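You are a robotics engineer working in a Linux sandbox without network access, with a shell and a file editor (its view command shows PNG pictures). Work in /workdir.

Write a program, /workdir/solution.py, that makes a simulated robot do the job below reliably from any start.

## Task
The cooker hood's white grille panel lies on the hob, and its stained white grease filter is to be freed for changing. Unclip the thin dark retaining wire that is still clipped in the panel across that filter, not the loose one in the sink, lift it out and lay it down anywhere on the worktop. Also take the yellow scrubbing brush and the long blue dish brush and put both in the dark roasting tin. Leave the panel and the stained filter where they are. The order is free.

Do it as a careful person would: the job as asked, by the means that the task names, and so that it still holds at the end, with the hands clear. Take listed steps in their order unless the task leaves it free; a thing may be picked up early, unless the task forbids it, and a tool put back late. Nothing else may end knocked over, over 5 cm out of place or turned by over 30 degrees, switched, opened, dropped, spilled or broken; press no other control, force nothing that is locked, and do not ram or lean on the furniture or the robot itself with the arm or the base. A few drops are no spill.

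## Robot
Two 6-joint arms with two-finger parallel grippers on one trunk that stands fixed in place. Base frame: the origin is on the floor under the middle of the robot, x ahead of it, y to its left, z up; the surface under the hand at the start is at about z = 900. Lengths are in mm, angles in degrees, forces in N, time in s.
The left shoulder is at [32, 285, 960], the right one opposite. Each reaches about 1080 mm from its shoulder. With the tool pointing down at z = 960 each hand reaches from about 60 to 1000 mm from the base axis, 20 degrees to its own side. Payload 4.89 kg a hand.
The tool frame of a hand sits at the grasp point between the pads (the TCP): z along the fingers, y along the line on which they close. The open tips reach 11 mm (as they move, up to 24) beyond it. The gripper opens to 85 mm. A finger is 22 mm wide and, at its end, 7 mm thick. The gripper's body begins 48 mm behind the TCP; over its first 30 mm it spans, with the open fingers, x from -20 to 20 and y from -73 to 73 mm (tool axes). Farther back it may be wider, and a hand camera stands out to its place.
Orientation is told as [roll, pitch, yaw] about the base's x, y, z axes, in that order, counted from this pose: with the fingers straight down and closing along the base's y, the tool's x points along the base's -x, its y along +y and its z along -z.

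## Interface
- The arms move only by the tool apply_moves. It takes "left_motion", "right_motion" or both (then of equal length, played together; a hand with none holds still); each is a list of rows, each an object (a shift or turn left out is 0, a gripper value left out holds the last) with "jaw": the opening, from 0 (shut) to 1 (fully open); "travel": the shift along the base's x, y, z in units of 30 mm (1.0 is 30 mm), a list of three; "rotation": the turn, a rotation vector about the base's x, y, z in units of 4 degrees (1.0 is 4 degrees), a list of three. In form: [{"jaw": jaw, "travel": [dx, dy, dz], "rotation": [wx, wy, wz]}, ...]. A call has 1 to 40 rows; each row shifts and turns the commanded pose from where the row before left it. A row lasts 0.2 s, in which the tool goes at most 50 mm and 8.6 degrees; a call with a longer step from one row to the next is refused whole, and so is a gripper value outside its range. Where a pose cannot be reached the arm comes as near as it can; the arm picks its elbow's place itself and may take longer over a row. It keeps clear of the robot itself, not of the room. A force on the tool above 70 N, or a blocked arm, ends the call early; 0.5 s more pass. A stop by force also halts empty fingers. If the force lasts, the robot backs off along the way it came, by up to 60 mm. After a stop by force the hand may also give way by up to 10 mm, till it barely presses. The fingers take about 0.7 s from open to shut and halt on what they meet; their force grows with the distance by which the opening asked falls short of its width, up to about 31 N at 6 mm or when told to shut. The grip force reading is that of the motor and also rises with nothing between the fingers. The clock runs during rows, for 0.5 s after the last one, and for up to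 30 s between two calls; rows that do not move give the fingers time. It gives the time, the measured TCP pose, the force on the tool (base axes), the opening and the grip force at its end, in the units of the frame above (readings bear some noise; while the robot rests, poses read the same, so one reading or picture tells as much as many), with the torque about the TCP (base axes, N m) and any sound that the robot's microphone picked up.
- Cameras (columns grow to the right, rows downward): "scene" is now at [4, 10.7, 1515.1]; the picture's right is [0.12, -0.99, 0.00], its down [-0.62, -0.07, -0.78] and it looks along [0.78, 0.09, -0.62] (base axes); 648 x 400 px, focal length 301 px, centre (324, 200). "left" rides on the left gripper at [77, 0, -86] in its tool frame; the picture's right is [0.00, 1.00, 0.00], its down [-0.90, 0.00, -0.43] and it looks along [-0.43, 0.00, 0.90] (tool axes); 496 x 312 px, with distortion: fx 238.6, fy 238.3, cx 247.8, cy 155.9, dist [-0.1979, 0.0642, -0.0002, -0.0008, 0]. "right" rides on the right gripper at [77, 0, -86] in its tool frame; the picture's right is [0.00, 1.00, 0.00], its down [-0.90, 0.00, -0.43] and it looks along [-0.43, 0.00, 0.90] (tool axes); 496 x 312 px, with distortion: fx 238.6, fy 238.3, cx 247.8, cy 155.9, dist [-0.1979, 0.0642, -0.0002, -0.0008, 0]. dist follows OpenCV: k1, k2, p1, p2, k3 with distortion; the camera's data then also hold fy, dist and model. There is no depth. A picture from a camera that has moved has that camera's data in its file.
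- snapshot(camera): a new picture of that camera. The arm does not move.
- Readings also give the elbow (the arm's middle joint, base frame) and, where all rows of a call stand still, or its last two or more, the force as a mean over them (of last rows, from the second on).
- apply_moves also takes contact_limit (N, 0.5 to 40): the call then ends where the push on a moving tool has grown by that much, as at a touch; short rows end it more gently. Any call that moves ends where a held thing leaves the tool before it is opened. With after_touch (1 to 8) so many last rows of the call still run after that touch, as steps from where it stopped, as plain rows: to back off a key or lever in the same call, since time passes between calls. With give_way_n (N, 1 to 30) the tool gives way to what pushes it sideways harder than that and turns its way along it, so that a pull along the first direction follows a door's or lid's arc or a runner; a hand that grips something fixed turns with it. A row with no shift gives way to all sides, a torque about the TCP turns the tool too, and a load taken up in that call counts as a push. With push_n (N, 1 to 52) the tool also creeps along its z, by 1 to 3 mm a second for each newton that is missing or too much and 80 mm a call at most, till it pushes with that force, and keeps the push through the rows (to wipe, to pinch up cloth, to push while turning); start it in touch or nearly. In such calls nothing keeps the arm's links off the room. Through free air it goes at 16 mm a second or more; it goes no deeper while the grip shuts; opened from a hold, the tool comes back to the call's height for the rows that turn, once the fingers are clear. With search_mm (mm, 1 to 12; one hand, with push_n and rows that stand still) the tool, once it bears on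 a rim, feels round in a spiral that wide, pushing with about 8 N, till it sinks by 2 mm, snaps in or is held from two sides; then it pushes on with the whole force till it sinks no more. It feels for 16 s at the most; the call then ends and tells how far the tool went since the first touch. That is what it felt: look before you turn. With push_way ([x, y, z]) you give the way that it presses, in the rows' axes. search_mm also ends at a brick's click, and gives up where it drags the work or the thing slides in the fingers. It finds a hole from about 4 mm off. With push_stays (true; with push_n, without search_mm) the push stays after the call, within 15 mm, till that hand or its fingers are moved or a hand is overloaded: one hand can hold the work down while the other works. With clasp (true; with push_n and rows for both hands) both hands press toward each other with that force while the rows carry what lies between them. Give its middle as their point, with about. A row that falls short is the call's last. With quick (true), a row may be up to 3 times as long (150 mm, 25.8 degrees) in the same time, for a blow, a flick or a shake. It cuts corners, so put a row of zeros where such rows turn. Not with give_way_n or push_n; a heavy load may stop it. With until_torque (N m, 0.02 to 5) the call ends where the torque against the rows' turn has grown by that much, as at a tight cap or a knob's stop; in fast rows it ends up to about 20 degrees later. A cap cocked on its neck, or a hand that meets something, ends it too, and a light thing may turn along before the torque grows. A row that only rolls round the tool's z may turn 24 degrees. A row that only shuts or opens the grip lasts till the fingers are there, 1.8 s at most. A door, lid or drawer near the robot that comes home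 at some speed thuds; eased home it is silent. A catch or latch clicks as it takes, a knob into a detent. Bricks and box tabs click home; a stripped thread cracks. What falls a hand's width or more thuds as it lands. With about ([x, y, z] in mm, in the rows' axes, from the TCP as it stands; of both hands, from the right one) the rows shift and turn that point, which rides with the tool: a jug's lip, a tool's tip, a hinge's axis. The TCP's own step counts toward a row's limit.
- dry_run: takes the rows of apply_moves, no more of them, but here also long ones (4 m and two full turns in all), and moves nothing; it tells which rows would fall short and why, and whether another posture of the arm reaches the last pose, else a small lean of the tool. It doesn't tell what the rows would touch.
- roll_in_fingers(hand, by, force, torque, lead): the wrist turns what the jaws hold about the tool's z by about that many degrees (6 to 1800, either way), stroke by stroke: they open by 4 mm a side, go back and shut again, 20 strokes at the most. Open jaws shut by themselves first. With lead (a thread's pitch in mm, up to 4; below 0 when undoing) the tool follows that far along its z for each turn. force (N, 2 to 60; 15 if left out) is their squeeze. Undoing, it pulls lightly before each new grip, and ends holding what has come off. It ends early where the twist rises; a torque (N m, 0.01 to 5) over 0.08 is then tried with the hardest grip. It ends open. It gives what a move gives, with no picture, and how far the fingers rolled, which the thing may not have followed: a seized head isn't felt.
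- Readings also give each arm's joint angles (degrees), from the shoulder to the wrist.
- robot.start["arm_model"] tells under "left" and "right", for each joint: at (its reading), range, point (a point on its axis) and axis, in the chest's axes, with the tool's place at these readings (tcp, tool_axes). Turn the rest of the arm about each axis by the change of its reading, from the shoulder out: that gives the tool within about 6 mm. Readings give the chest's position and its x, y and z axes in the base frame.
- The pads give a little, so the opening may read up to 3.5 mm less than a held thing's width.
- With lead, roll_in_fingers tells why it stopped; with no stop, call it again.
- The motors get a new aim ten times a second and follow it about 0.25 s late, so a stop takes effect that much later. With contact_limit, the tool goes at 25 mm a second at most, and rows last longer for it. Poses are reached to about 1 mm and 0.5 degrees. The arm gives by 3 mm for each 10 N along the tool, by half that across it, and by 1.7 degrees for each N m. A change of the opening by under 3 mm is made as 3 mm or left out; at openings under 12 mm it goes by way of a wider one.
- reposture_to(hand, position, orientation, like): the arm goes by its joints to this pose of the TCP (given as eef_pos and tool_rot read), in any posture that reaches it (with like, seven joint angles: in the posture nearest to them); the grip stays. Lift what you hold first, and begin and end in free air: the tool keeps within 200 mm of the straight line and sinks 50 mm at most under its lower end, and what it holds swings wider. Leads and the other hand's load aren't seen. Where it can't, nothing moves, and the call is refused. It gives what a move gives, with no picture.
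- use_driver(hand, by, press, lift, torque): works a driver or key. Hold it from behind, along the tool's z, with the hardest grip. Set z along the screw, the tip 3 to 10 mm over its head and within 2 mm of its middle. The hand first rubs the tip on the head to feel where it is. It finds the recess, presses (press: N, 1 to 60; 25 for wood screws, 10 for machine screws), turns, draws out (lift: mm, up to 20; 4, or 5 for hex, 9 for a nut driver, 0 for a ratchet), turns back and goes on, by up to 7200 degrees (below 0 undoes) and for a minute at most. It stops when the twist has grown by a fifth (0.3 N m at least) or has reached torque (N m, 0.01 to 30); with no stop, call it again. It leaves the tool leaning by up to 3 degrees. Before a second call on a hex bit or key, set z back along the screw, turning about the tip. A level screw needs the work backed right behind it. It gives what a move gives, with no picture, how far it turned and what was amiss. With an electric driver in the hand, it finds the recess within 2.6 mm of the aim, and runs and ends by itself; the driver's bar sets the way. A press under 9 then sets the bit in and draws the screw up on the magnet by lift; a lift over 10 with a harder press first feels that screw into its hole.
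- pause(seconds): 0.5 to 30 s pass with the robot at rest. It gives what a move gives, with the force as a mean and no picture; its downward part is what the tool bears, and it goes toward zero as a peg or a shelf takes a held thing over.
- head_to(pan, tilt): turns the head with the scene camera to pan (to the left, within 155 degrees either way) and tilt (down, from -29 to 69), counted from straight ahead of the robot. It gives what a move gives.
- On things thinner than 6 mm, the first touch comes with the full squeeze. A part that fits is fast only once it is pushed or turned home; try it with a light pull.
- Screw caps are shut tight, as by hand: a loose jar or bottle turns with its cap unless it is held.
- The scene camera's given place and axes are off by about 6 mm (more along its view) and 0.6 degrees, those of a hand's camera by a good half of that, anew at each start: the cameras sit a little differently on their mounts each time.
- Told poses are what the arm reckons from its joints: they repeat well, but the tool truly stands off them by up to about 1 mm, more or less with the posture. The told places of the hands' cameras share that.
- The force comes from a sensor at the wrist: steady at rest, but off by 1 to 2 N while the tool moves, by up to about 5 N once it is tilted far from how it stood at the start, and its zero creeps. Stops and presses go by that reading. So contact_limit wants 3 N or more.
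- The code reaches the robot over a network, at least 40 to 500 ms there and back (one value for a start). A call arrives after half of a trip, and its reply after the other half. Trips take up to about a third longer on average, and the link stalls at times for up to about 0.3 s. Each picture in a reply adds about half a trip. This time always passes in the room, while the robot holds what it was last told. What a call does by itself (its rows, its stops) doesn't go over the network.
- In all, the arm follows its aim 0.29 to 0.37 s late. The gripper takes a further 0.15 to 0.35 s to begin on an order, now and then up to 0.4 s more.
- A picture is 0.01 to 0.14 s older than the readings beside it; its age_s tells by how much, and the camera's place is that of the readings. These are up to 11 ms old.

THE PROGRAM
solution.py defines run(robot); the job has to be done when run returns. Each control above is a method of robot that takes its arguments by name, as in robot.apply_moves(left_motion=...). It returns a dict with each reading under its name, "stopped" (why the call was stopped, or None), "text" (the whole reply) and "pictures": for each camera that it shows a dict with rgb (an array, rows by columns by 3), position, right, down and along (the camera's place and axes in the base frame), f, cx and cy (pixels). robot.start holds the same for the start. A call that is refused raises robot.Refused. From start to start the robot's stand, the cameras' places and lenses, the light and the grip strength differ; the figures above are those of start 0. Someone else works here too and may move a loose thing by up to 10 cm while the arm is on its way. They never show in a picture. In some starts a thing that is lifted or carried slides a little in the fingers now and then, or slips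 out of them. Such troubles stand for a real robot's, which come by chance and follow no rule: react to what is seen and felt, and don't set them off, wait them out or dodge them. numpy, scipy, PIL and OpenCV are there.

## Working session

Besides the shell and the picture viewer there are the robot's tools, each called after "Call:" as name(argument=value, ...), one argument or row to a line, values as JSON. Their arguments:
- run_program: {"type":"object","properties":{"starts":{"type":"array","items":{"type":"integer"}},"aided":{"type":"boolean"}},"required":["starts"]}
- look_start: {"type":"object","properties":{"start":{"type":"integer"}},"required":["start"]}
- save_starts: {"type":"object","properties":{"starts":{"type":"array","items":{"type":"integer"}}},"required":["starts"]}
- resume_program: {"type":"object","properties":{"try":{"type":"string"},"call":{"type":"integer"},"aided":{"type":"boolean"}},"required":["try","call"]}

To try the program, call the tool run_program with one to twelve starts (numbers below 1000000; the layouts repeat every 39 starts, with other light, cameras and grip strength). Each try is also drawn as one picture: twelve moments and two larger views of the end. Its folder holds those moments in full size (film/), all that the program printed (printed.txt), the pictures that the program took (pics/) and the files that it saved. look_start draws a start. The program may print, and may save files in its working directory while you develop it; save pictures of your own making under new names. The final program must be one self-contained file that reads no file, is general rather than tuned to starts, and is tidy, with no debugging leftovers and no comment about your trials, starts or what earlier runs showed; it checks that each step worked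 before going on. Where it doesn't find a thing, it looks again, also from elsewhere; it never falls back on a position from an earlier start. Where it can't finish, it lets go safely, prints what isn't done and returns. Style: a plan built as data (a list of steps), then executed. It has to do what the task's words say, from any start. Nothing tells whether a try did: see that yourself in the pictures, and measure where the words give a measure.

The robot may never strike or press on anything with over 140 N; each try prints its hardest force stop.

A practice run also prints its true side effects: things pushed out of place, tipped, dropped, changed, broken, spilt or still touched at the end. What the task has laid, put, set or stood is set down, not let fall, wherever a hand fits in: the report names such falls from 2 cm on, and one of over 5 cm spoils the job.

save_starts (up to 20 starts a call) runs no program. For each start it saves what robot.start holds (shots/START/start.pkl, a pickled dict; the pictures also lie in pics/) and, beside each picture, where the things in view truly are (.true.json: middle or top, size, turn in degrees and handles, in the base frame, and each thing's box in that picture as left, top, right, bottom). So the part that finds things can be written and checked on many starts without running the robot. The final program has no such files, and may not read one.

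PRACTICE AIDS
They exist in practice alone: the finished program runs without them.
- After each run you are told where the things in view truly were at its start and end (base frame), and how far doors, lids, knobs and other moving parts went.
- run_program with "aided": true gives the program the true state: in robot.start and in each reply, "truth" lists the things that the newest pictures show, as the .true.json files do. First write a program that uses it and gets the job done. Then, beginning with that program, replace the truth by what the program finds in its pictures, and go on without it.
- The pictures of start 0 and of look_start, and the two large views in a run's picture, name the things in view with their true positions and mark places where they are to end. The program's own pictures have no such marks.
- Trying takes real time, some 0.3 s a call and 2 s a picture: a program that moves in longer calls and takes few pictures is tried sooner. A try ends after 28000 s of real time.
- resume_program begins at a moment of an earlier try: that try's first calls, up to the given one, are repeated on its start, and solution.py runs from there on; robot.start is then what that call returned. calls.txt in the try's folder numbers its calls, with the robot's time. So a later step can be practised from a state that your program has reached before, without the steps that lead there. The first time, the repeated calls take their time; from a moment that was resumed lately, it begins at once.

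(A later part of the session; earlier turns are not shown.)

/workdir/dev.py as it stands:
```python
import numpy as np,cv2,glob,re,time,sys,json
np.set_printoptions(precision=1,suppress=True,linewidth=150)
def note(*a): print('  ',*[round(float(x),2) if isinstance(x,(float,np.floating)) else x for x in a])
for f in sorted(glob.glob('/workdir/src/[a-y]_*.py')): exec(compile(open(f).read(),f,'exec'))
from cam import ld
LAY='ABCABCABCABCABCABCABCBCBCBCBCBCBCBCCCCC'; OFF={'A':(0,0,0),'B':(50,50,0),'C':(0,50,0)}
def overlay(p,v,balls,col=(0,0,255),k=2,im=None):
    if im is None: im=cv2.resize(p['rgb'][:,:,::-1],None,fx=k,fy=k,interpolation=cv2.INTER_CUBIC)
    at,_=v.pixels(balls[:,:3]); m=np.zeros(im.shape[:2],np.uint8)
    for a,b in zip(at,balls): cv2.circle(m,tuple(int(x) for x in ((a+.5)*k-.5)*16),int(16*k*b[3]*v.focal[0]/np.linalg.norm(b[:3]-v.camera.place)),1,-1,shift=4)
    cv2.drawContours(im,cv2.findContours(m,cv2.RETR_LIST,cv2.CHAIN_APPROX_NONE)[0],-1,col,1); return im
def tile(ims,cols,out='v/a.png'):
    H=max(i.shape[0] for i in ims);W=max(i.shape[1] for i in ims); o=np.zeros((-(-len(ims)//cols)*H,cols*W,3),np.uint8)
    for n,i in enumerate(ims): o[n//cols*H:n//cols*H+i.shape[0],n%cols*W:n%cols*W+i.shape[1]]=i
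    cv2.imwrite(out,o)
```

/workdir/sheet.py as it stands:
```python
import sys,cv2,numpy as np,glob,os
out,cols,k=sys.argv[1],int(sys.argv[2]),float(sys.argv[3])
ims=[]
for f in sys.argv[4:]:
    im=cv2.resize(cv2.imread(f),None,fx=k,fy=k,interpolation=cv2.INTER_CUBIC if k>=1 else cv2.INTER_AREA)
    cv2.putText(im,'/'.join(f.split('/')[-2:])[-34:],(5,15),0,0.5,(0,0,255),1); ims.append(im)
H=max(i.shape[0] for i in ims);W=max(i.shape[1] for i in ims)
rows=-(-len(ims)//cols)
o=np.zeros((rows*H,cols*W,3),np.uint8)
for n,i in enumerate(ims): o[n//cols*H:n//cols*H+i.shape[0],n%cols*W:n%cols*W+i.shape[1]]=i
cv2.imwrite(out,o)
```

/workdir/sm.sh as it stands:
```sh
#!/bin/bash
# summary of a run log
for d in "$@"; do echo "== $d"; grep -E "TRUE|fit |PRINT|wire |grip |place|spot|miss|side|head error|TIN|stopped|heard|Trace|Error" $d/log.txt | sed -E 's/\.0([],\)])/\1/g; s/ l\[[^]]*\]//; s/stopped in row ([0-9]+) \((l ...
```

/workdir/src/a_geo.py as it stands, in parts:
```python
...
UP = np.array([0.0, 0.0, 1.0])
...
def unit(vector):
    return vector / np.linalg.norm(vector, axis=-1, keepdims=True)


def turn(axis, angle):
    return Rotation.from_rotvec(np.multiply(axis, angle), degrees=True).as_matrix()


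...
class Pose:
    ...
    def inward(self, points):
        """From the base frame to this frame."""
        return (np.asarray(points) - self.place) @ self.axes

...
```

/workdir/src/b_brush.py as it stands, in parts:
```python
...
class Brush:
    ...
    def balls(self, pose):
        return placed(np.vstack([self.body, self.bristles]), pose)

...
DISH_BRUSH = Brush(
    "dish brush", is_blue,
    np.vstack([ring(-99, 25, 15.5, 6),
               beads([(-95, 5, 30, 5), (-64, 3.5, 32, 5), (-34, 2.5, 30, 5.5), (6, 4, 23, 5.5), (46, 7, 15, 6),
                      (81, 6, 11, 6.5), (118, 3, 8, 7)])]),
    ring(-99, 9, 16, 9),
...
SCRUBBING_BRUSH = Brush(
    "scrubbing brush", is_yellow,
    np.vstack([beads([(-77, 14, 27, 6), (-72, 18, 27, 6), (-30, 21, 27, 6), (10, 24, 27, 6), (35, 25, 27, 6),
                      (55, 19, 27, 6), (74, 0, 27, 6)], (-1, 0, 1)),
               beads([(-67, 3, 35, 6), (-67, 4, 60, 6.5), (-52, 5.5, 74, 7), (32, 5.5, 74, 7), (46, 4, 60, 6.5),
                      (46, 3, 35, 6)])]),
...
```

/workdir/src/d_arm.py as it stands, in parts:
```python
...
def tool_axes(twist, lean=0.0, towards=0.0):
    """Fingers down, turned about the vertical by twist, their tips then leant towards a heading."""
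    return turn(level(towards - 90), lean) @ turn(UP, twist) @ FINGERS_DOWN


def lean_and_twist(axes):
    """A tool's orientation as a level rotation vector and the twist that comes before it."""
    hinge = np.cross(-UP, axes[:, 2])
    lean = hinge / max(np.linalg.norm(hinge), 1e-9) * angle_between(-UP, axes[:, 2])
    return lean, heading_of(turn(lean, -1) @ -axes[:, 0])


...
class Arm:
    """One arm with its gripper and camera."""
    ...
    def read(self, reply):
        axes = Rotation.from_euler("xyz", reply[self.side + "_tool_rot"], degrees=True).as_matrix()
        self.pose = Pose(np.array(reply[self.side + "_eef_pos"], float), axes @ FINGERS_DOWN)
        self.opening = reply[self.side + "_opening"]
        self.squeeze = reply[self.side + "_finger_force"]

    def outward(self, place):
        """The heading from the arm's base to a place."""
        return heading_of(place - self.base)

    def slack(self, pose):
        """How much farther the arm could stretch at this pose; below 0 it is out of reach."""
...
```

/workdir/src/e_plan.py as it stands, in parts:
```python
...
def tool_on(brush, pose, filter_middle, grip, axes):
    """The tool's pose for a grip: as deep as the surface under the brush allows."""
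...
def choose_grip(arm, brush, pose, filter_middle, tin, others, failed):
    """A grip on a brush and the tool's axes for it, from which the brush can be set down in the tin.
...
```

Call:
run_program(
  starts=[31,32,33,36,37,38],
  aided=true,
)

```text
start 31: the program ran to its end; ended at 423 s after 195 calls; force stops 0; side effects: brush was dropped, not set down; dish brush was dropped, not set down; scrubbing brush was let fall 10 cm into its place; dish brush was let fall 7 cm into its place; picture: runs/023_start31/film.png
truly, at the start (base frame, mm): hood grille panel middle [932.0, 0.0, 998.0], turned -90.0 degrees; scrubbing brush middle [887.0, -120.0, 991.0], turned 0.0 degrees; roasting tin middle [555.0, 200.0, 932.0], turned -90.0 degrees; dish brush middle [967.0, -167.0, 990.0], turned -92.0 degrees; oven mode dial middle [397.0, 142.0, 806.0], turned to 0.0 degrees (shut 0.0, open 270.0)
truly, at the end (base frame, mm): hood grille panel middle [932.0, 2.0, 998.0], turned -90.0 degrees; scrubbing brush middle [528.0, 126.0, 930.0], turned 37.0 degrees; roasting tin middle [555.0, 200.0, 932.0], turned -90.0 degrees; dish brush middle [1029.0, -121.0, 962.0], turned -72.0 degrees
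truly, parts that move: oven mode dial turns from 0 (shut) to 270 (open) degrees: 0 at the start, 0 to 0 on the way, 0 at the end; front left knob turns from 0 (shut) to 170 (open) degrees: 0 at the start, 0 to 0 on the way, 0 at the end; left slide bolt slides from 0 (shut) to 12 (open) mm: 0 at the start, 0 to 0 on the way, 0 at the end; spray trigger turns from 0 (shut) to 20 (open) degrees: -0 at the start, -0 to -0 on the way, -0 at the end; back left knob turns from 0 (shut) to 170 (open) degrees: 0 at the start, 0 to 0 on the way, 0 at the end; front right knob turns from 0 (shut) to 170 (open) degrees: 0 at the start, 0 to 0 on the way, 0 at the end; oven temperature dial turns from 0 (shut) to 260 (open) degrees: 0 at the start, 0 to 0 on the way, 0 at the end; right slide bolt slides from 0 (shut) to 12 (open) mm: 0 at the start, 0 to 0 on the way, 0 at the end
SCENARIO scrub_rim
put the dish brush in the tin: it slipped out of the fingers
put the scrubbing brush in the tin: test drop
put the dish brush in the tin: there is no way to take hold of the dish brush
put the dish brush in the tin: there is no way to take hold of the dish brush
put the dish brush in the tin: there is no way to take hold of the dish brush
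put the dish brush in the tin: there is no way to take hold of the dish brush
put the dish brush in the tin: there is no way to take hold of the dish brush
put the dish brush in the tin: there is no way to take hold of the dish brush
put the dish brush in the tin: there is no way to take hold of the dish brush
put the dish brush in the tin: there is no way to take hold of the dish brush
Not done: put the dish brush in the tin cpu 41

start 32: the program ran to its end; ended at 782 s after 370 calls; force stops 0; side effects: none; picture: runs/023_start32/film.png
truly, at the start (base frame, mm): hood grille panel middle [882.0, 0.0, 998.0], turned -90.0 degrees; scrubbing brush middle [837.0, -120.0, 991.0], turned 0.0 degrees; roasting tin middle [505.0, 200.0, 932.0], turned -90.0 degrees; dish brush middle [917.0, -167.0, 990.0], turned -92.0 degrees; oven mode dial middle [347.0, 142.0, 806.0], turned to 0.0 degrees (shut 0.0, open 270.0)
truly, at the end (base frame, mm): hood grille panel middle [882.0, -3.0, 998.0], turned -90.0 degrees; scrubbing brush middle [459.0, 196.0, 946.0], turned 90.0 degrees; roasting tin middle [505.0, 200.0, 932.0], turned -90.0 degrees; dish brush middle [561.0, 191.0, 924.0], turned -91.0 degrees
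truly, parts that move: oven mode dial turns from 0 (shut) to 270 (open) degrees: 0 at the start, 0 to 0 on the way, 0 at the end; left slide bolt slides from 0 (shut) to 12 (open) mm: 0 at the start, 0 to 0 on the way, -0 at the end; spray trigger turns from 0 (shut) to 20 (open) degrees: -0 at the start, -0 to -0 on the way, -0 at the end; back left knob turns from 0 (shut) to 170 (open) degrees: 0 at the start, 0 to 0 on the way, 0 at the end; back right knob turns from 0 (shut) to 170 (open) degrees: 0 at the start, 0 to 0 on the way, 0 at the end; front right knob turns from 0 (shut) to 170 (open) degrees: 0 at the start, 0 to 0 on the way, 0 at the end; front left knob turns from 0 (shut) to 170 (open) degrees: 0 at the start, 0 to 0 on the way, 0 at the end; top drawer unit drawer slides from 0 (shut) to 475 (open) mm: 0 at the start, 0 to 0 on the way, 0 at the end
SCENARIO wire_way
unclip the wire and lay it on the worktop: test drop
unclip the wire and lay it on the worktop: the wire is not under the fingers
unclip the wire and lay it on the worktop: the left arm could not get there
unclip the wire and lay it on the worktop: the wire is not under the fingers
unclip the wire and lay it on the worktop: the left arm could not get there
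unclip the wire and lay it on the worktop: the fingers did not meet the wire
unclip the wire and lay it on the worktop: the wire is not under the fingers
unclip the wire and lay it on the worktop: the fingers did not meet the wire
Not done: unclip the wire and lay it on the worktop cpu 111

start 33: the program ran to its end; ended at 373 s after 158 calls; force stops 0; side effects: none; picture: runs/023_start33/film.png
truly, at the start (base frame, mm): hood grille panel middle [932.0, 0.0, 998.0], turned -90.0 degrees; scrubbing brush middle [887.0, -120.0, 991.0], turned 0.0 degrees; roasting tin middle [555.0, 200.0, 932.0], turned -90.0 degrees; dish brush middle [967.0, -167.0, 990.0], turned -92.0 degrees; oven temperature dial middle [397.0, -198.0, 806.0], turned to 0.0 degrees (shut 0.0, open 260.0); oven mode dial middle [397.0, 142.0, 806.0], turned to 0.0 degrees (shut 0.0, open 270.0)
truly, at the end (base frame, mm): hood grille panel middle [932.0, 0.0, 998.0], turned -90.0 degrees; scrubbing brush middle [508.0, 197.0, 946.0], turned 90.0 degrees; roasting tin middle [555.0, 200.0, 932.0], turned -90.0 degrees; dish brush middle [608.0, 191.0, 924.0], turned -93.0 degrees
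truly, parts that move: oven temperature dial turns from 0 (shut) to 260 (open) degrees: 0 at the start, 0 to 0 on the way, 0 at the end; oven mode dial turns from 0 (shut) to 270 (open) degrees: 0 at the start, 0 to 0 on the way, 0 at the end; left slide bolt slides from 0 (shut) to 12 (open) mm: 0 at the start, 0 to 0 on the way, 0 at the end; spray trigger turns from 0 (shut) to 20 (open) degrees: -0 at the start, -0 to -0 on the way, -0 at the end; back left knob turns from 0 (shut) to 170 (open) degrees: 0 at the start, 0 to 0 on the way, 0 at the end; front right knob turns from 0 (shut) to 170 (open) degrees: 0 at the start, 0 to 0 on the way, 0 at the end; top drawer unit drawer slides from 0 (shut) to 475 (open) mm: 0 at the start, 0 to 0 on the way, 0 at the end; right slide bolt slides from 0 (shut) to 12 (open) mm: 0 at the start, 0 to 0 on the way, 0 at the end
SCENARIO wire_far
unclip the wire and lay it on the worktop: test drop
Done. cpu 34

start 36: the program ran to its end; ended at 254 s after 114 calls; force stops 0; side effects: roasting tin was pushed out of place; picture: runs/023_start36/film.png
truly, at the start (base frame, mm): hood grille panel middle [882.0, 0.0, 998.0], turned -90.0 degrees; scrubbing brush middle [837.0, -120.0, 991.0], turned 0.0 degrees; roasting tin middle [505.0, 200.0, 932.0], turned -90.0 degrees; dish brush middle [917.0, -167.0, 990.0], turned -92.0 degrees; front left knob middle [715.0, -262.0, 920.0], turned to 0.0 degrees (shut 0.0, open 170.0); oven temperature dial middle [347.0, -198.0, 806.0], turned to 0.0 degrees (shut 0.0, open 260.0)
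truly, at the end (base frame, mm): hood grille panel middle [882.0, 0.0, 998.0], turned -90.0 degrees; scrubbing brush middle [447.0, 286.0, 946.0], turned 87.0 degrees; roasting tin middle [496.0, 287.0, 932.0], turned -93.0 degrees; dish brush middle [548.0, 277.0, 924.0], turned -94.0 degrees
truly, parts that move: front left knob turns from 0 (shut) to 170 (open) degrees: 0 at the start, 0 to 0 on the way, 0 at the end; oven temperature dial turns from 0 (shut) to 260 (open) degrees: 0 at the start, 0 to 0 on the way, 0 at the end; oven mode dial turns from 0 (shut) to 270 (open) degrees: 0 at the start, 0 to 0 on the way, 0 at the end; spray trigger turns from 0 (shut) to 20 (open) degrees: -0 at the start, -0 to -0 on the way, -0 at the end; left slide bolt slides from 0 (shut) to 12 (open) mm: 0 at the start, 0 to 0 on the way, 0 at the end; back left knob turns from 0 (shut) to 170 (open) degrees: 0 at the start, 0 to 0 on the way, 0 at the end; back right knob turns from 0 (shut) to 170 (open) degrees: 0 at the start, 0 to 0 on the way, 0 at the end; front right knob turns from 0 (shut) to 170 (open) degrees: 0 at the start, 0 to 0 on the way, 0 at the end
SCENARIO tin1
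Done. cpu 20

start 37: the program ran to its end; ended at 266 s after 115 calls; force stops 0; side effects: roasting tin was pushed out of place; picture: runs/023_start37/film.png
truly, at the start (base frame, mm): hood grille panel middle [882.0, 0.0, 998.0], turned -90.0 degrees; scrubbing brush middle [837.0, -120.0, 991.0], turned 0.0 degrees; roasting tin middle [505.0, 200.0, 932.0], turned -90.0 degrees; dish brush middle [917.0, -167.0, 990.0], turned -92.0 degrees; front left knob middle [715.0, -262.0, 920.0], turned to 0.0 degrees (shut 0.0, open 170.0); front right knob middle [793.0, -262.0, 920.0], turned to 0.0 degrees (shut 0.0, open 170.0); oven temperature dial middle [347.0, -198.0, 806.0], turned to 0.0 degrees (shut 0.0, open 260.0)
truly, at the end (base frame, mm): hood grille panel middle [882.0, 0.0, 998.0], turned -90.0 degrees; scrubbing brush middle [470.0, 274.0, 946.0], turned 78.0 degrees; roasting tin middle [505.0, 265.0, 932.0], turned -103.0 degrees; dish brush middle [561.0, 245.0, 924.0], turned -107.0 degrees
truly, parts that move: front left knob turns from 0 (shut) to 170 (open) degrees: 0 at the start, 0 to 0 on the way, 0 at the end; front right knob turns from 0 (shut) to 170 (open) degrees: 0 at the start, 0 to 0 on the way, 0 at the end; oven temperature dial turns from 0 (shut) to 260 (open) degrees: 0 at the start, 0 to 0 on the way, 0 at the end; oven mode dial turns from 0 (shut) to 270 (open) degrees: 0 at the start, 0 to 0 on the way, 0 at the end; left slide bolt slides from 0 (shut) to 12 (open) mm: 0 at the start, 0 to 0 on the way, -0 at the end; spray trigger turns from 0 (shut) to 20 (open) degrees: -0 at the start, -0 to -0 on the way, -0 at the end; back left knob turns from 0 (shut) to 170 (open) degrees: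 0 at the start, 0 to 0 on the way, 0 at the end; back right knob turns from 0 (shut) to 170 (open) degrees: 0 at the start, 0 to 0 on the way, 0 at the end
SCENARIO tin3
Done. cpu 20

start 38: the program ran to its end; ended at 334 s after 129 calls; force stops 0; side effects: none; picture: runs/023_start38/film.png
truly, at the start (base frame, mm): hood grille panel middle [882.0, 0.0, 998.0], turned -90.0 degrees; scrubbing brush middle [837.0, -120.0, 991.0], turned 0.0 degrees; roasting tin middle [505.0, 200.0, 932.0], turned -90.0 degrees; dish brush middle [917.0, -167.0, 990.0], turned -92.0 degrees; front left knob middle [715.0, -262.0, 920.0], turned to 0.0 degrees (shut 0.0, open 170.0); front right knob middle [793.0, -262.0, 920.0], turned to 0.0 degrees (shut 0.0, open 170.0); back left knob middle [871.0, -262.0, 920.0], turned to 0.0 degrees (shut 0.0, open 170.0)
truly, at the end (base frame, mm): hood grille panel middle [882.0, 1.0, 998.0], turned -90.0 degrees; scrubbing brush middle [458.0, 195.0, 946.0], turned -90.0 degrees; roasting tin middle [505.0, 200.0, 932.0], turned -90.0 degrees; dish brush middle [551.0, 194.0, 924.0], turned -96.0 degrees
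truly, parts that move: front left knob turns from 0 (shut) to 170 (open) degrees: 0 at the start, 0 to 0 on the way, 0 at the end; front right knob turns from 0 (shut) to 170 (open) degrees: 0 at the start, 0 to 0 on the way, 0 at the end; back left knob turns from 0 (shut) to 170 (open) degrees: 0 at the start, 0 to 0 on the way, 0 at the end; left slide bolt slides from 0 (shut) to 12 (open) mm: 0 at the start, 0 to 0 on the way, 0 at the end; spray trigger turns from 0 (shut) to 20 (open) degrees: -0 at the start, -0 to -0 on the way, -0 at the end; back right knob turns from 0 (shut) to 170 (open) degrees: 0 at the start, 0 to 0 on the way, 0 at the end; oven mode dial turns from 0 (shut) to 270 (open) degrees: 0 at the start, 0 to 0 on the way, 0 at the end; top drawer unit drawer slides from 0 (shut) to 475 (open) mm: 0 at the start, 0 to 0 on the way, 0 at the end
SCENARIO scrub_stale2
put the scrubbing brush in the tin: the scrubbing brush is no longer where it was
Done. cpu 24
```

```bash
cd /workdir && W=160 ./sm.sh runs/023_start31 | grep -vE "^(wire|miss|side|spot|l t|head|PIC 1 |PIC 5 )" | head -40; ls runs/023_start31/pics | grep png | sed -n 14,22p
```

```text
== runs/023_start31
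fit dish brush 0.19 [ 966.7 -173.1  991.5] [ 4.  -7.6 87. ] 955.3
fit scrubbing brush 0.15 [ 883.5 -120.7  995.1] [ 0.2 -0.3  0.2] 952.77
grip (-18, 0, 27) [ 966.5 -183.7  995.3] [  4.9 -17.3   0. ] 85.62
fit dish brush 0.29 [ 965.5 -172.7  992.6] [ 3.3 -7.7 87.3] 956.37
fit dish brush 0.35 [ 965.5 -172.5  992.9] [ 4.3 -7.8 87.1] 956.45
PIC 12 scene TRUE dish brush ([967, -167, 990], -95, 10)
place [607.6 176.6 930.3] [ -2.9 -21.2   0. ] 86.36 
r t51.5 [ 965.  -183.3 1086.5] tw85 F[-0.1  1.  -0.3] o0.0 30.7  stopped in row 8 (right hand): the held thing left the tool; the comma 
PRINT put the dish brush in the tin: it slipped out of the fingers
PIC 13 scene TRUE scrubbing brush ([885, -121, 991], 0, 0) TRUE dish brush ([1030, -123, 962], -72, 137)
fit dish brush 0.24 [1032.  -130.4  957.4] [-149.5    6.4  104.5] 946.59
fit scrubbing brush 0.21 [ 882.7 -121.4  993.2] [-0.2 -0.4 -0.1] 950.75
fit scrubbing brush 0.19 [ 882.5 -121.4  993.8] [-0.2  0.  -0.1] 951.82
grip (-8, 0, 74) [ 878.1 -121.2 1025.9] [ 3.1 -8.5  0. ] -0.31
fit scrubbing brush 0.22 [ 882.2 -121.2  994.1] [-0.2 -0.2 -0.1] 951.91
fit scrubbing brush 0.73 [ 882.  -121.   994.2] [-0.1 -0.5  0. ] 951.61
PRINT put the scrubbing brush in the tin: test drop
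PIC 24 scene TRUE scrubbing brush ([528, 126, 930], 37, 106)
fit scrubbing brush 0.4 [522.5 125.  929.4] [-117.3   -7.5   38. ] 896.92
fit dish brush 0.28 [1032.2 -130.9  957.2] [-149.8    6.5  104.6] 946.36
PRINT put the dish brush in the tin: there is no way to take hold of the dish brush
fit dish brush 0.23 [1032.  -131.4  957.3] [-149.3    5.9  105. ] 946.27
fit scrubbing brush 0.4 [522.6 125.  929.3] [-118.    -7.1   37.9] 896.86
PRINT put the dish brush in the tin: there is no way to take hold of the dish brush
fit dish brush 0.24 [1032.1 -131.5  957.4] [-149.9    6.5  104.5] 946.56
fit scrubbing brush 0.4 [522.7 125.3 930. ] [-118.1   -7.8   37.9] 896.91
PRINT put the dish brush in the tin: there is no way to take hold of the dish brush
fit dish brush 0.26 [1032.2 -131.1  957.3] [-149.5    6.4  104.5] 946.43
fit scrubbing brush 0.36 [522.7 125.  930.4] [-120.6   -7.    37.4] 896.9
PRINT put the dish brush in the tin: there is no way to take hold of the dish brush
fit dish brush 0.22 [1032.4 -131.6  957.2] [-149.8    6.5  104.5] 946.38
fit scrubbing brush 0.4 [522.7 125.2 929.2] [-117.5   -7.1   38. ] 896.91
PRINT put the dish brush in the tin: there is no way to take hold of the dish brush
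fit dish brush 0.24 [1032.3 -130.8  957.2] [-149.3    6.4  104.6] 946.41
fit scrubbing brush 0.37 [522.9 125.2 929.7] [-117.7   -7.7   37.6] 896.95
PRINT put the dish brush in the tin: there is no way to take hold of the dish brush
fit dish brush 0.24 [1032.2 -131.1  957.1] [-149.3    6.4  104.6] 946.28
fit scrubbing brush 0.36 [522.7 125.2 929.6] [-119.3   -6.7   37.4] 896.86
PRINT put the dish brush in the tin: there is no way to take hold of the dish brush
031_right.png
033_scene.png
037_scene.png
040_right.png
042_right.png
045_scene.png
047_right.png
050_right.png
052_scene.png
```

```bash
cd /workdir && P=runs/023_start31/pics; python3 sheet.py v/a.png 3 1.0 $P/037_scene.png $P/040_right.png $P/042_right.png; cat > t_far.py <<'E'
exec(open('dev.py').read())
import pickle
def note(*a): pass
class R: start=pickle.load(open('shots/31/start.pkl','rb'))
arm=Arm(R,'right'); left=Arm(R,'left')
def pose_of(br,mid,eul):
    ax=Rotation.from_euler('xyz',eul,degrees=True).as_matrix(); return Pose(np.array(mid)-ax@br.body[:,:3].mean(0),ax)
tin=Pose(np.array([555,200,900.]),turn(UP,90)); flt=np.array([931,-3,950.])
D=pose_of(DISH_BRUSH,[1032.2,-130.9,957.2],[-149.8,6.5,104.6]); S=pose_of(SCRUBBING_BRUSH,[522.5,125,929.4],[-117.3,-7.5,38])
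if __name__=='__main__':
    for others in (SCRUBBING_BRUSH.balls(S),np.zeros((1,4))):
        print(choose_grip(arm,DISH_BRUSH,D,flt,tin,others,[]))
    for g in DISH_BRUSH.grips:
        for lean in (15,21,27,33,39,45):
            f=tool_axes(0,lean,arm.outward(D.place))[:,2]; c=unit(np.cross(f,D.axes[:,0]))
            out=[]
            for side in (1,-1):
                ax=np.column_stack([np.cross(side*c,f),side*c,f]); t=tool_on(DISH_BRUSH,D,flt,g,ax)
                out.append((round(lean_and_twist(ax)[1]),round(t.inward(D.outward(g.at))[2]),round(max(arm.slack(t),-999))))
            print(g.at,lean,out)
E
python3 t_far.py
```

```text
None
None
(-18, 0, 27) 15 [(-74, 29, -49), (106, 29, -49)]
(-18, 0, 27) 21 [(-73, 32, -21), (107, 32, -21)]
(-18, 0, 27) 27 [(-72, 35, 7), (108, 35, 7)]
(-18, 0, 27) 33 [(-71, 39, 34), (109, 39, 34)]
(-18, 0, 27) 39 [(-71, 43, 58), (109, 43, 58)]
(-18, 0, 27) 45 [(-70, 48, 82), (110, 48, 82)]
(2, 0, 23) 15 [(-74, 28, -52), (106, 28, -52)]
(2, 0, 23) 21 [(-73, 31, -24), (107, 31, -24)]
(2, 0, 23) 27 [(-72, 34, 4), (108, 34, 4)]
(2, 0, 23) 33 [(-71, 38, 30), (109, 38, 30)]
(2, 0, 23) 39 [(-71, 42, 55), (109, 42, 55)]
(2, 0, 23) 45 [(-70, 47, 78), (110, 47, 78)]
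(-40, 0, 30) 15 [(-74, 29, -47), (106, 29, -47)]
(-40, 0, 30) 21 [(-73, 32, -19), (107, 32, -19)]
(-40, 0, 30) 27 [(-72, 35, 9), (108, 35, 9)]
(-40, 0, 30) 33 [(-71, 39, 35), (109, 39, 35)]
(-40, 0, 30) 39 [(-71, 43, 60), (109, 43, 60)]
(-40, 0, 30) 45 [(-70, 47, 83), (110, 47, 83)]
(30, 0, 18) 15 [(-74, 28, -56), (106, 28, -56)]
(30, 0, 18) 21 [(-73, 31, -28), (107, 31, -28)]
(30, 0, 18) 27 [(-72, 34, -1), (108, 34, -1)]
(30, 0, 18) 33 [(-71, 38, 26), (109, 38, 26)]
(30, 0, 18) 39 [(-71, 42, 51), (109, 42, 51)]
(30, 0, 18) 45 [(-70, 47, 74), (110, 47, 74)]
(-62, 0, 32) 15 [(-74, 29, -47), (106, 29, -47)]
(-62, 0, 32) 21 [(-73, 31, -18), (107, 31, -18)]
(-62, 0, 32) 27 [(-72, 34, 9), (108, 34, 9)]
(-62, 0, 32) 33 [(-71, 38, 35), (109, 38, 35)]
(-62, 0, 32) 39 [(-71, 42, 60), (109, 42, 60)]
(-62, 0, 32) 45 [(-70, 47, 84), (110, 47, 84)]
```

View /workdir/v/a.png

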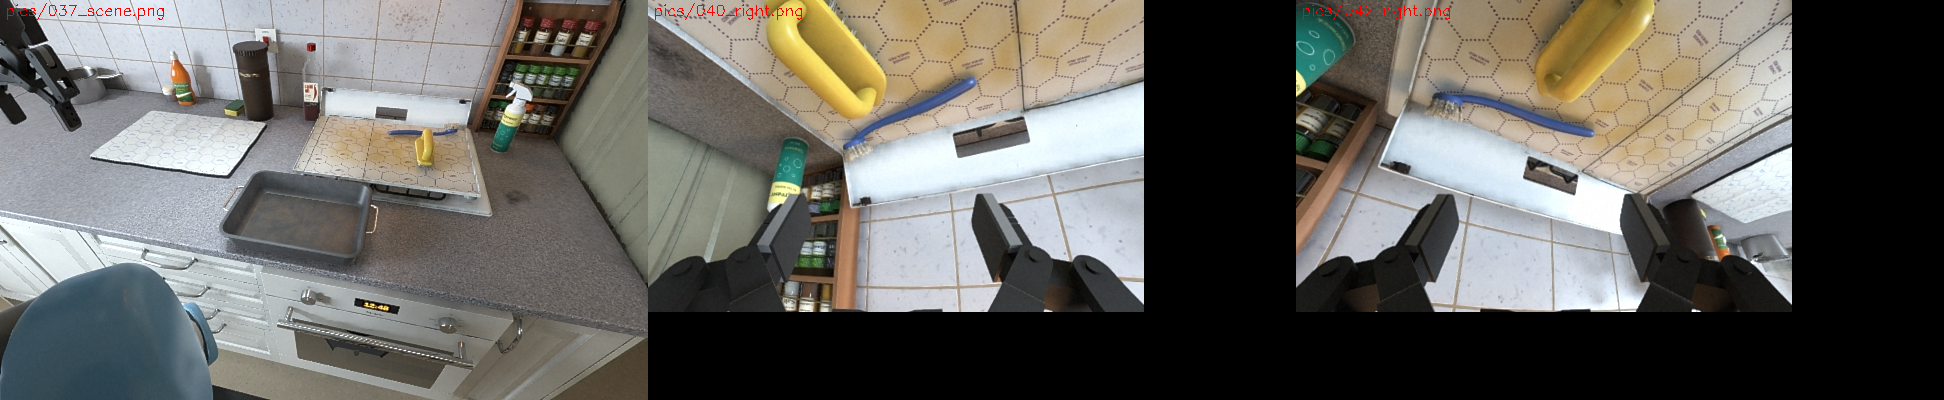

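```bash
cd /workdir && sed -n '/test drop/,$p' runs/023_start32/log.txt | grep -vE "fingers [0-9]|tin score|PIC [0-9]+ (left|scene)$|o85" | cut -c1-140 | head -70
```

```text
   PRINT unclip the wire and lay it on the worktop: test drop
l t210.3 [ 290.9  470.3 1320. ] l[-0.1 -0.1] tw0 F[ 0.6 -0.3  0.4] o67.6 0.1   
   PIC 38 left TRUE retaining wire ([696.0, 419.0, 937.0], -59.0, 14)
   wire 0.27 [759.6 387.8 906.7] [174.2   0.7   0.8]
   wire 0.27 [817.4 387.  911.9] [172.4  -0.3  -0.5]
   wire 0.16 [ 802.5 -234.6  912.7] [-156.7    0.    -0.3]
   wire 0.05 [899.1 561.8 849.8] [-146.2   -0.   179.6]
   wire 0.11 [584.  559.5 953.9] [38.9 -0.8 92.5]
   wire room 0.0 895.37 918.08
   STEP reach_for_wire
l t275.9 [ 762.   298.9 1009.9] l[-0.3 -0. ] tw1 F[0.2 0.3 0.5] o15.2 0.0   
l t277.8 [761.  298.7 957.7] l[0.2 0.1] tw1 F[0.2 0.  0.4] o15.2 0.0   
   PRINT unclip the wire and lay it on the worktop: the wire is not under the fingers
l t279.7 [760.5 299.8 957.6] l[0.3 0.1] tw1 F[-0.9  2.9  0.4] o30.8 0.0   
l t281.4 [ 761.   298.3 1027.8] l[0.2 0. ] tw1 F[ 0.4  0.3 -0.3] o31.2 0.0   
l t285.7 [ 289.7  468.5 1319.9] l[-0.1 -0.1] tw0 F[ 0.5 -0.5 -0.1] o31.2 0.1   
   wire 0.53 [789.4 473.1 930. ] [-13.9   2.1  31.2]
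   wire room 0.0 901.51 958.45
   STEP reach_for_wire
l t302.6 [ 743.6  548.4 1001.9] l[-0.2 -0. ] tw31 F[ 0.2 -0.3  0.5] o15.2 0.1   
l t304.5 [743.4 546.5 950.3] l[0.3 0.2] tw31 F[ 0.3 -0.2  0.5] o15.2 0.0   
   miss 1.22 0.97 [744.4 545.7 932.4] 29.81
l t306.1 [744.7 546.  947.3] l[-0.2 -0. ] tw30 F[-0.1 -0.2  0.8] o15.2 0.1   
   miss -0.11 0.98 [744.3 545.9 932.4] 29.81
   STEP feel_wire
l t308.0 [744.6 545.9 947.3] l[-0.2 -0. ] tw30 F[-0.1 -0.3  0.8] o0.0 17.2   
l t314.4 [744.6 545.4 929.9] l[0.2 0.1] tw30 F[ 0.  -0.1  2.3] o0.0 16.7 {'contact_limit': 3.5} stopped in row 29 (left hand): the force on 
   STEP pinch_wire
l t315.5 [744.2 546.9 932.1] l[-0.1 -0.3] tw30 F[ 0.1 -0.1  0.2] o0.0 17.4   
l t317.0 [744.3 546.7 932.2] l[ 0.  -0.2] tw30 F[ 0.2 -0.3  0.1] o14.8 0.0   
l t318.7 [743.9 546.  928.2] l[ 0.1 -0.3] tw30 F[-0.4  1.7  5.4] o14.8 0.8   
l t320.0 [744.2 546.  927.9] l[0.2 0.1] tw30 F[-1.5  1.6  9.2] o15.2 0.3   
l t321.2 [744.2 546.  927.7] l[ 0.  -0.1] tw30 F[-3.3  1.8 13.7] o15.2 0.7   
l t322.6 [744.2 546.2 927.4] l[-0.2  0.1] tw30 F[-2.8  1.6 17.5] o15.2 1.2   
   side [-0.1  0.3 -1.7]
l t328.4 [745.  545.5 927.6] l[-0.  -0.1] tw30 F[-1.   0.6 15.9] o7.2 5.4   
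l t331.3 [745.  545.6 929. ] l[ 0.1 -0.1] tw30 F[0.1 0.1 1.1] o14.8 0.1   
l t332.6 [744.8 545.7 927.4] l[-0.  -0.4] tw30 F[ 1.7  0.2 23.1] o15.6 1.3   
l t333.6 [745.  545.7 927.3] l[-0.1 -0. ] tw30 F[ 1.7 -0.4 24.9] o15.6 1.5   
l t334.7 [744.7 546.  927.2] l[-0.1 -0.2] tw30 F[ 3.8 -0.4 28.1] o16.4 2.5   
l t335.8 [744.7 545.9 927.2] l[-0.  -0.1] tw30 F[ 3.5  0.3 30.2] o16.0 1.8   
   side [-0.4 -0.2 -1.5]
l t338.1 [743.8 546.6 927. ] l[0.4 0.1] tw30 F[ 2.5  0.5 29.9] o2.0 16.8   
   STEP unclip_wire
   spot [415.6 656.8 924. ] 90.0 [ -3.2 -86.4  -3.6]
l t341.0 [742.3 546.1 927.8] l[0.1 0.9] tw30 F[ 1.7 -0.2  6.5] o2.0 16.1 {'contact_limit': 25}  
   PRINT unclip the wire and lay it on the worktop: the left arm could not get there
l t342.3 [742.3 546.  928.1] l[0.1 0.8] tw30 F[ 0.5 -0.3  2.6] o2.0 17.3 {'contact_limit': 5} stopped in row 2 (left hand): the force on the
l t343.8 [742.2 546.2 928.3] l[0.1 0.8] tw30 F[ 0.  -0.2  3.1] o17.2 0.0   
l t345.4 [741.9 545.2 996.8] l[0.  0.7] tw30 F[ 0.  -0.3 -0.1] o18.0 0.2   
l t349.9 [ 290.9  469.6 1319.6] l[-0.2  0.1] tw0 F[ 0.6 -0.2  0.1] o18.0 0.1   
l t354.5 [ 790.1  473.5 1086.9] l[-0.1  0.3] tw0 F[-0.1  0.4  0.5] o84.8 0.1   
   PIC 61 left TRUE retaining wire ([690.0, 415.0, 936.0], -59.0, 18)
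l t357.0 [ 746.   553.8 1077.3] l[ 0. -0.] tw-0 F[0.2 0.  0.4] o84.8 0.1   
l t359.7 [ 705.2  412.4 1061.1] l[0.1 0.1] tw-0 F[-0.1 -0.4  0.4] o84.8 0.1   
   wire 0.25 [690.7 415.  936. ] [-18.4   2.5  30.6]
l t366.0 [ 856.6  105.5 1105.3] l[  0.2 -15.2] tw0 F[0.7 0.5 0.2] o84.8 0.0   
l t368.3 [ 810.9  185.4 1095.4] l[ -0.1 -14.9] tw0 F[ 0.9 -0.1  0.1] o84.8 0.0   
l t370.8 [ 770.4   45.4 1080.8] l[ -0.1 -15. ] tw0 F[1.1 1.1 0.4] o84.8 0.1   
   wire 0.27 [824.4 385.3 911.2] [172.1   0.7   1.1]
l t375.5 [ 809.3 -113.8 1090. ] l[  0.1 -33.2] tw-0 F[1.6 1.1 0.2] o84.8 0.0   
l t378.0 [ 764.6  -35.4 1080.1] l[ -0.1 -33. ] tw0 F[1.6 0.4 0.8] o84.8 0.0   
l t380.8 [ 723.5 -174.9 1065.2] l[  0. -33.] tw0 F[1.8 0.9 0.7] o84.8 0.0   
   wire 0.17 [ 805.9 -235.9  914.4] [-157.     0.4   -0.3]
l t389.2 [ 697.7  445.5 1056.2] l[-0.2  0.1] tw-0 F[ 0.5 -0.1  0.5] o84.8 0.0   
l t392.1 [ 652.6  525.3 1046.7] l[0.2 0.1] tw-0 F[0.  0.2 0.5] o84.8 0.1   
l t395.2 [ 612.4  385.2 1032.2] l[-0.1 -0.1] tw-0 F[ 0.1 -0.2  0.7] o84.8 0.0   
   wire 0.19 [715.4 425.4 930.3] [165.2   0.9  30.2]
l t401.8 [ 547.3  695.3 1056.9] l[-0.1 -0.2] tw-0 F[0.  0.2 0.4] o84.8 0.0   
l t404.7 [ 501.6  775.5 1046.1] l[0.2 0.4] tw-0 F[0.  0.1 1. ] o84.8 0.0   
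```

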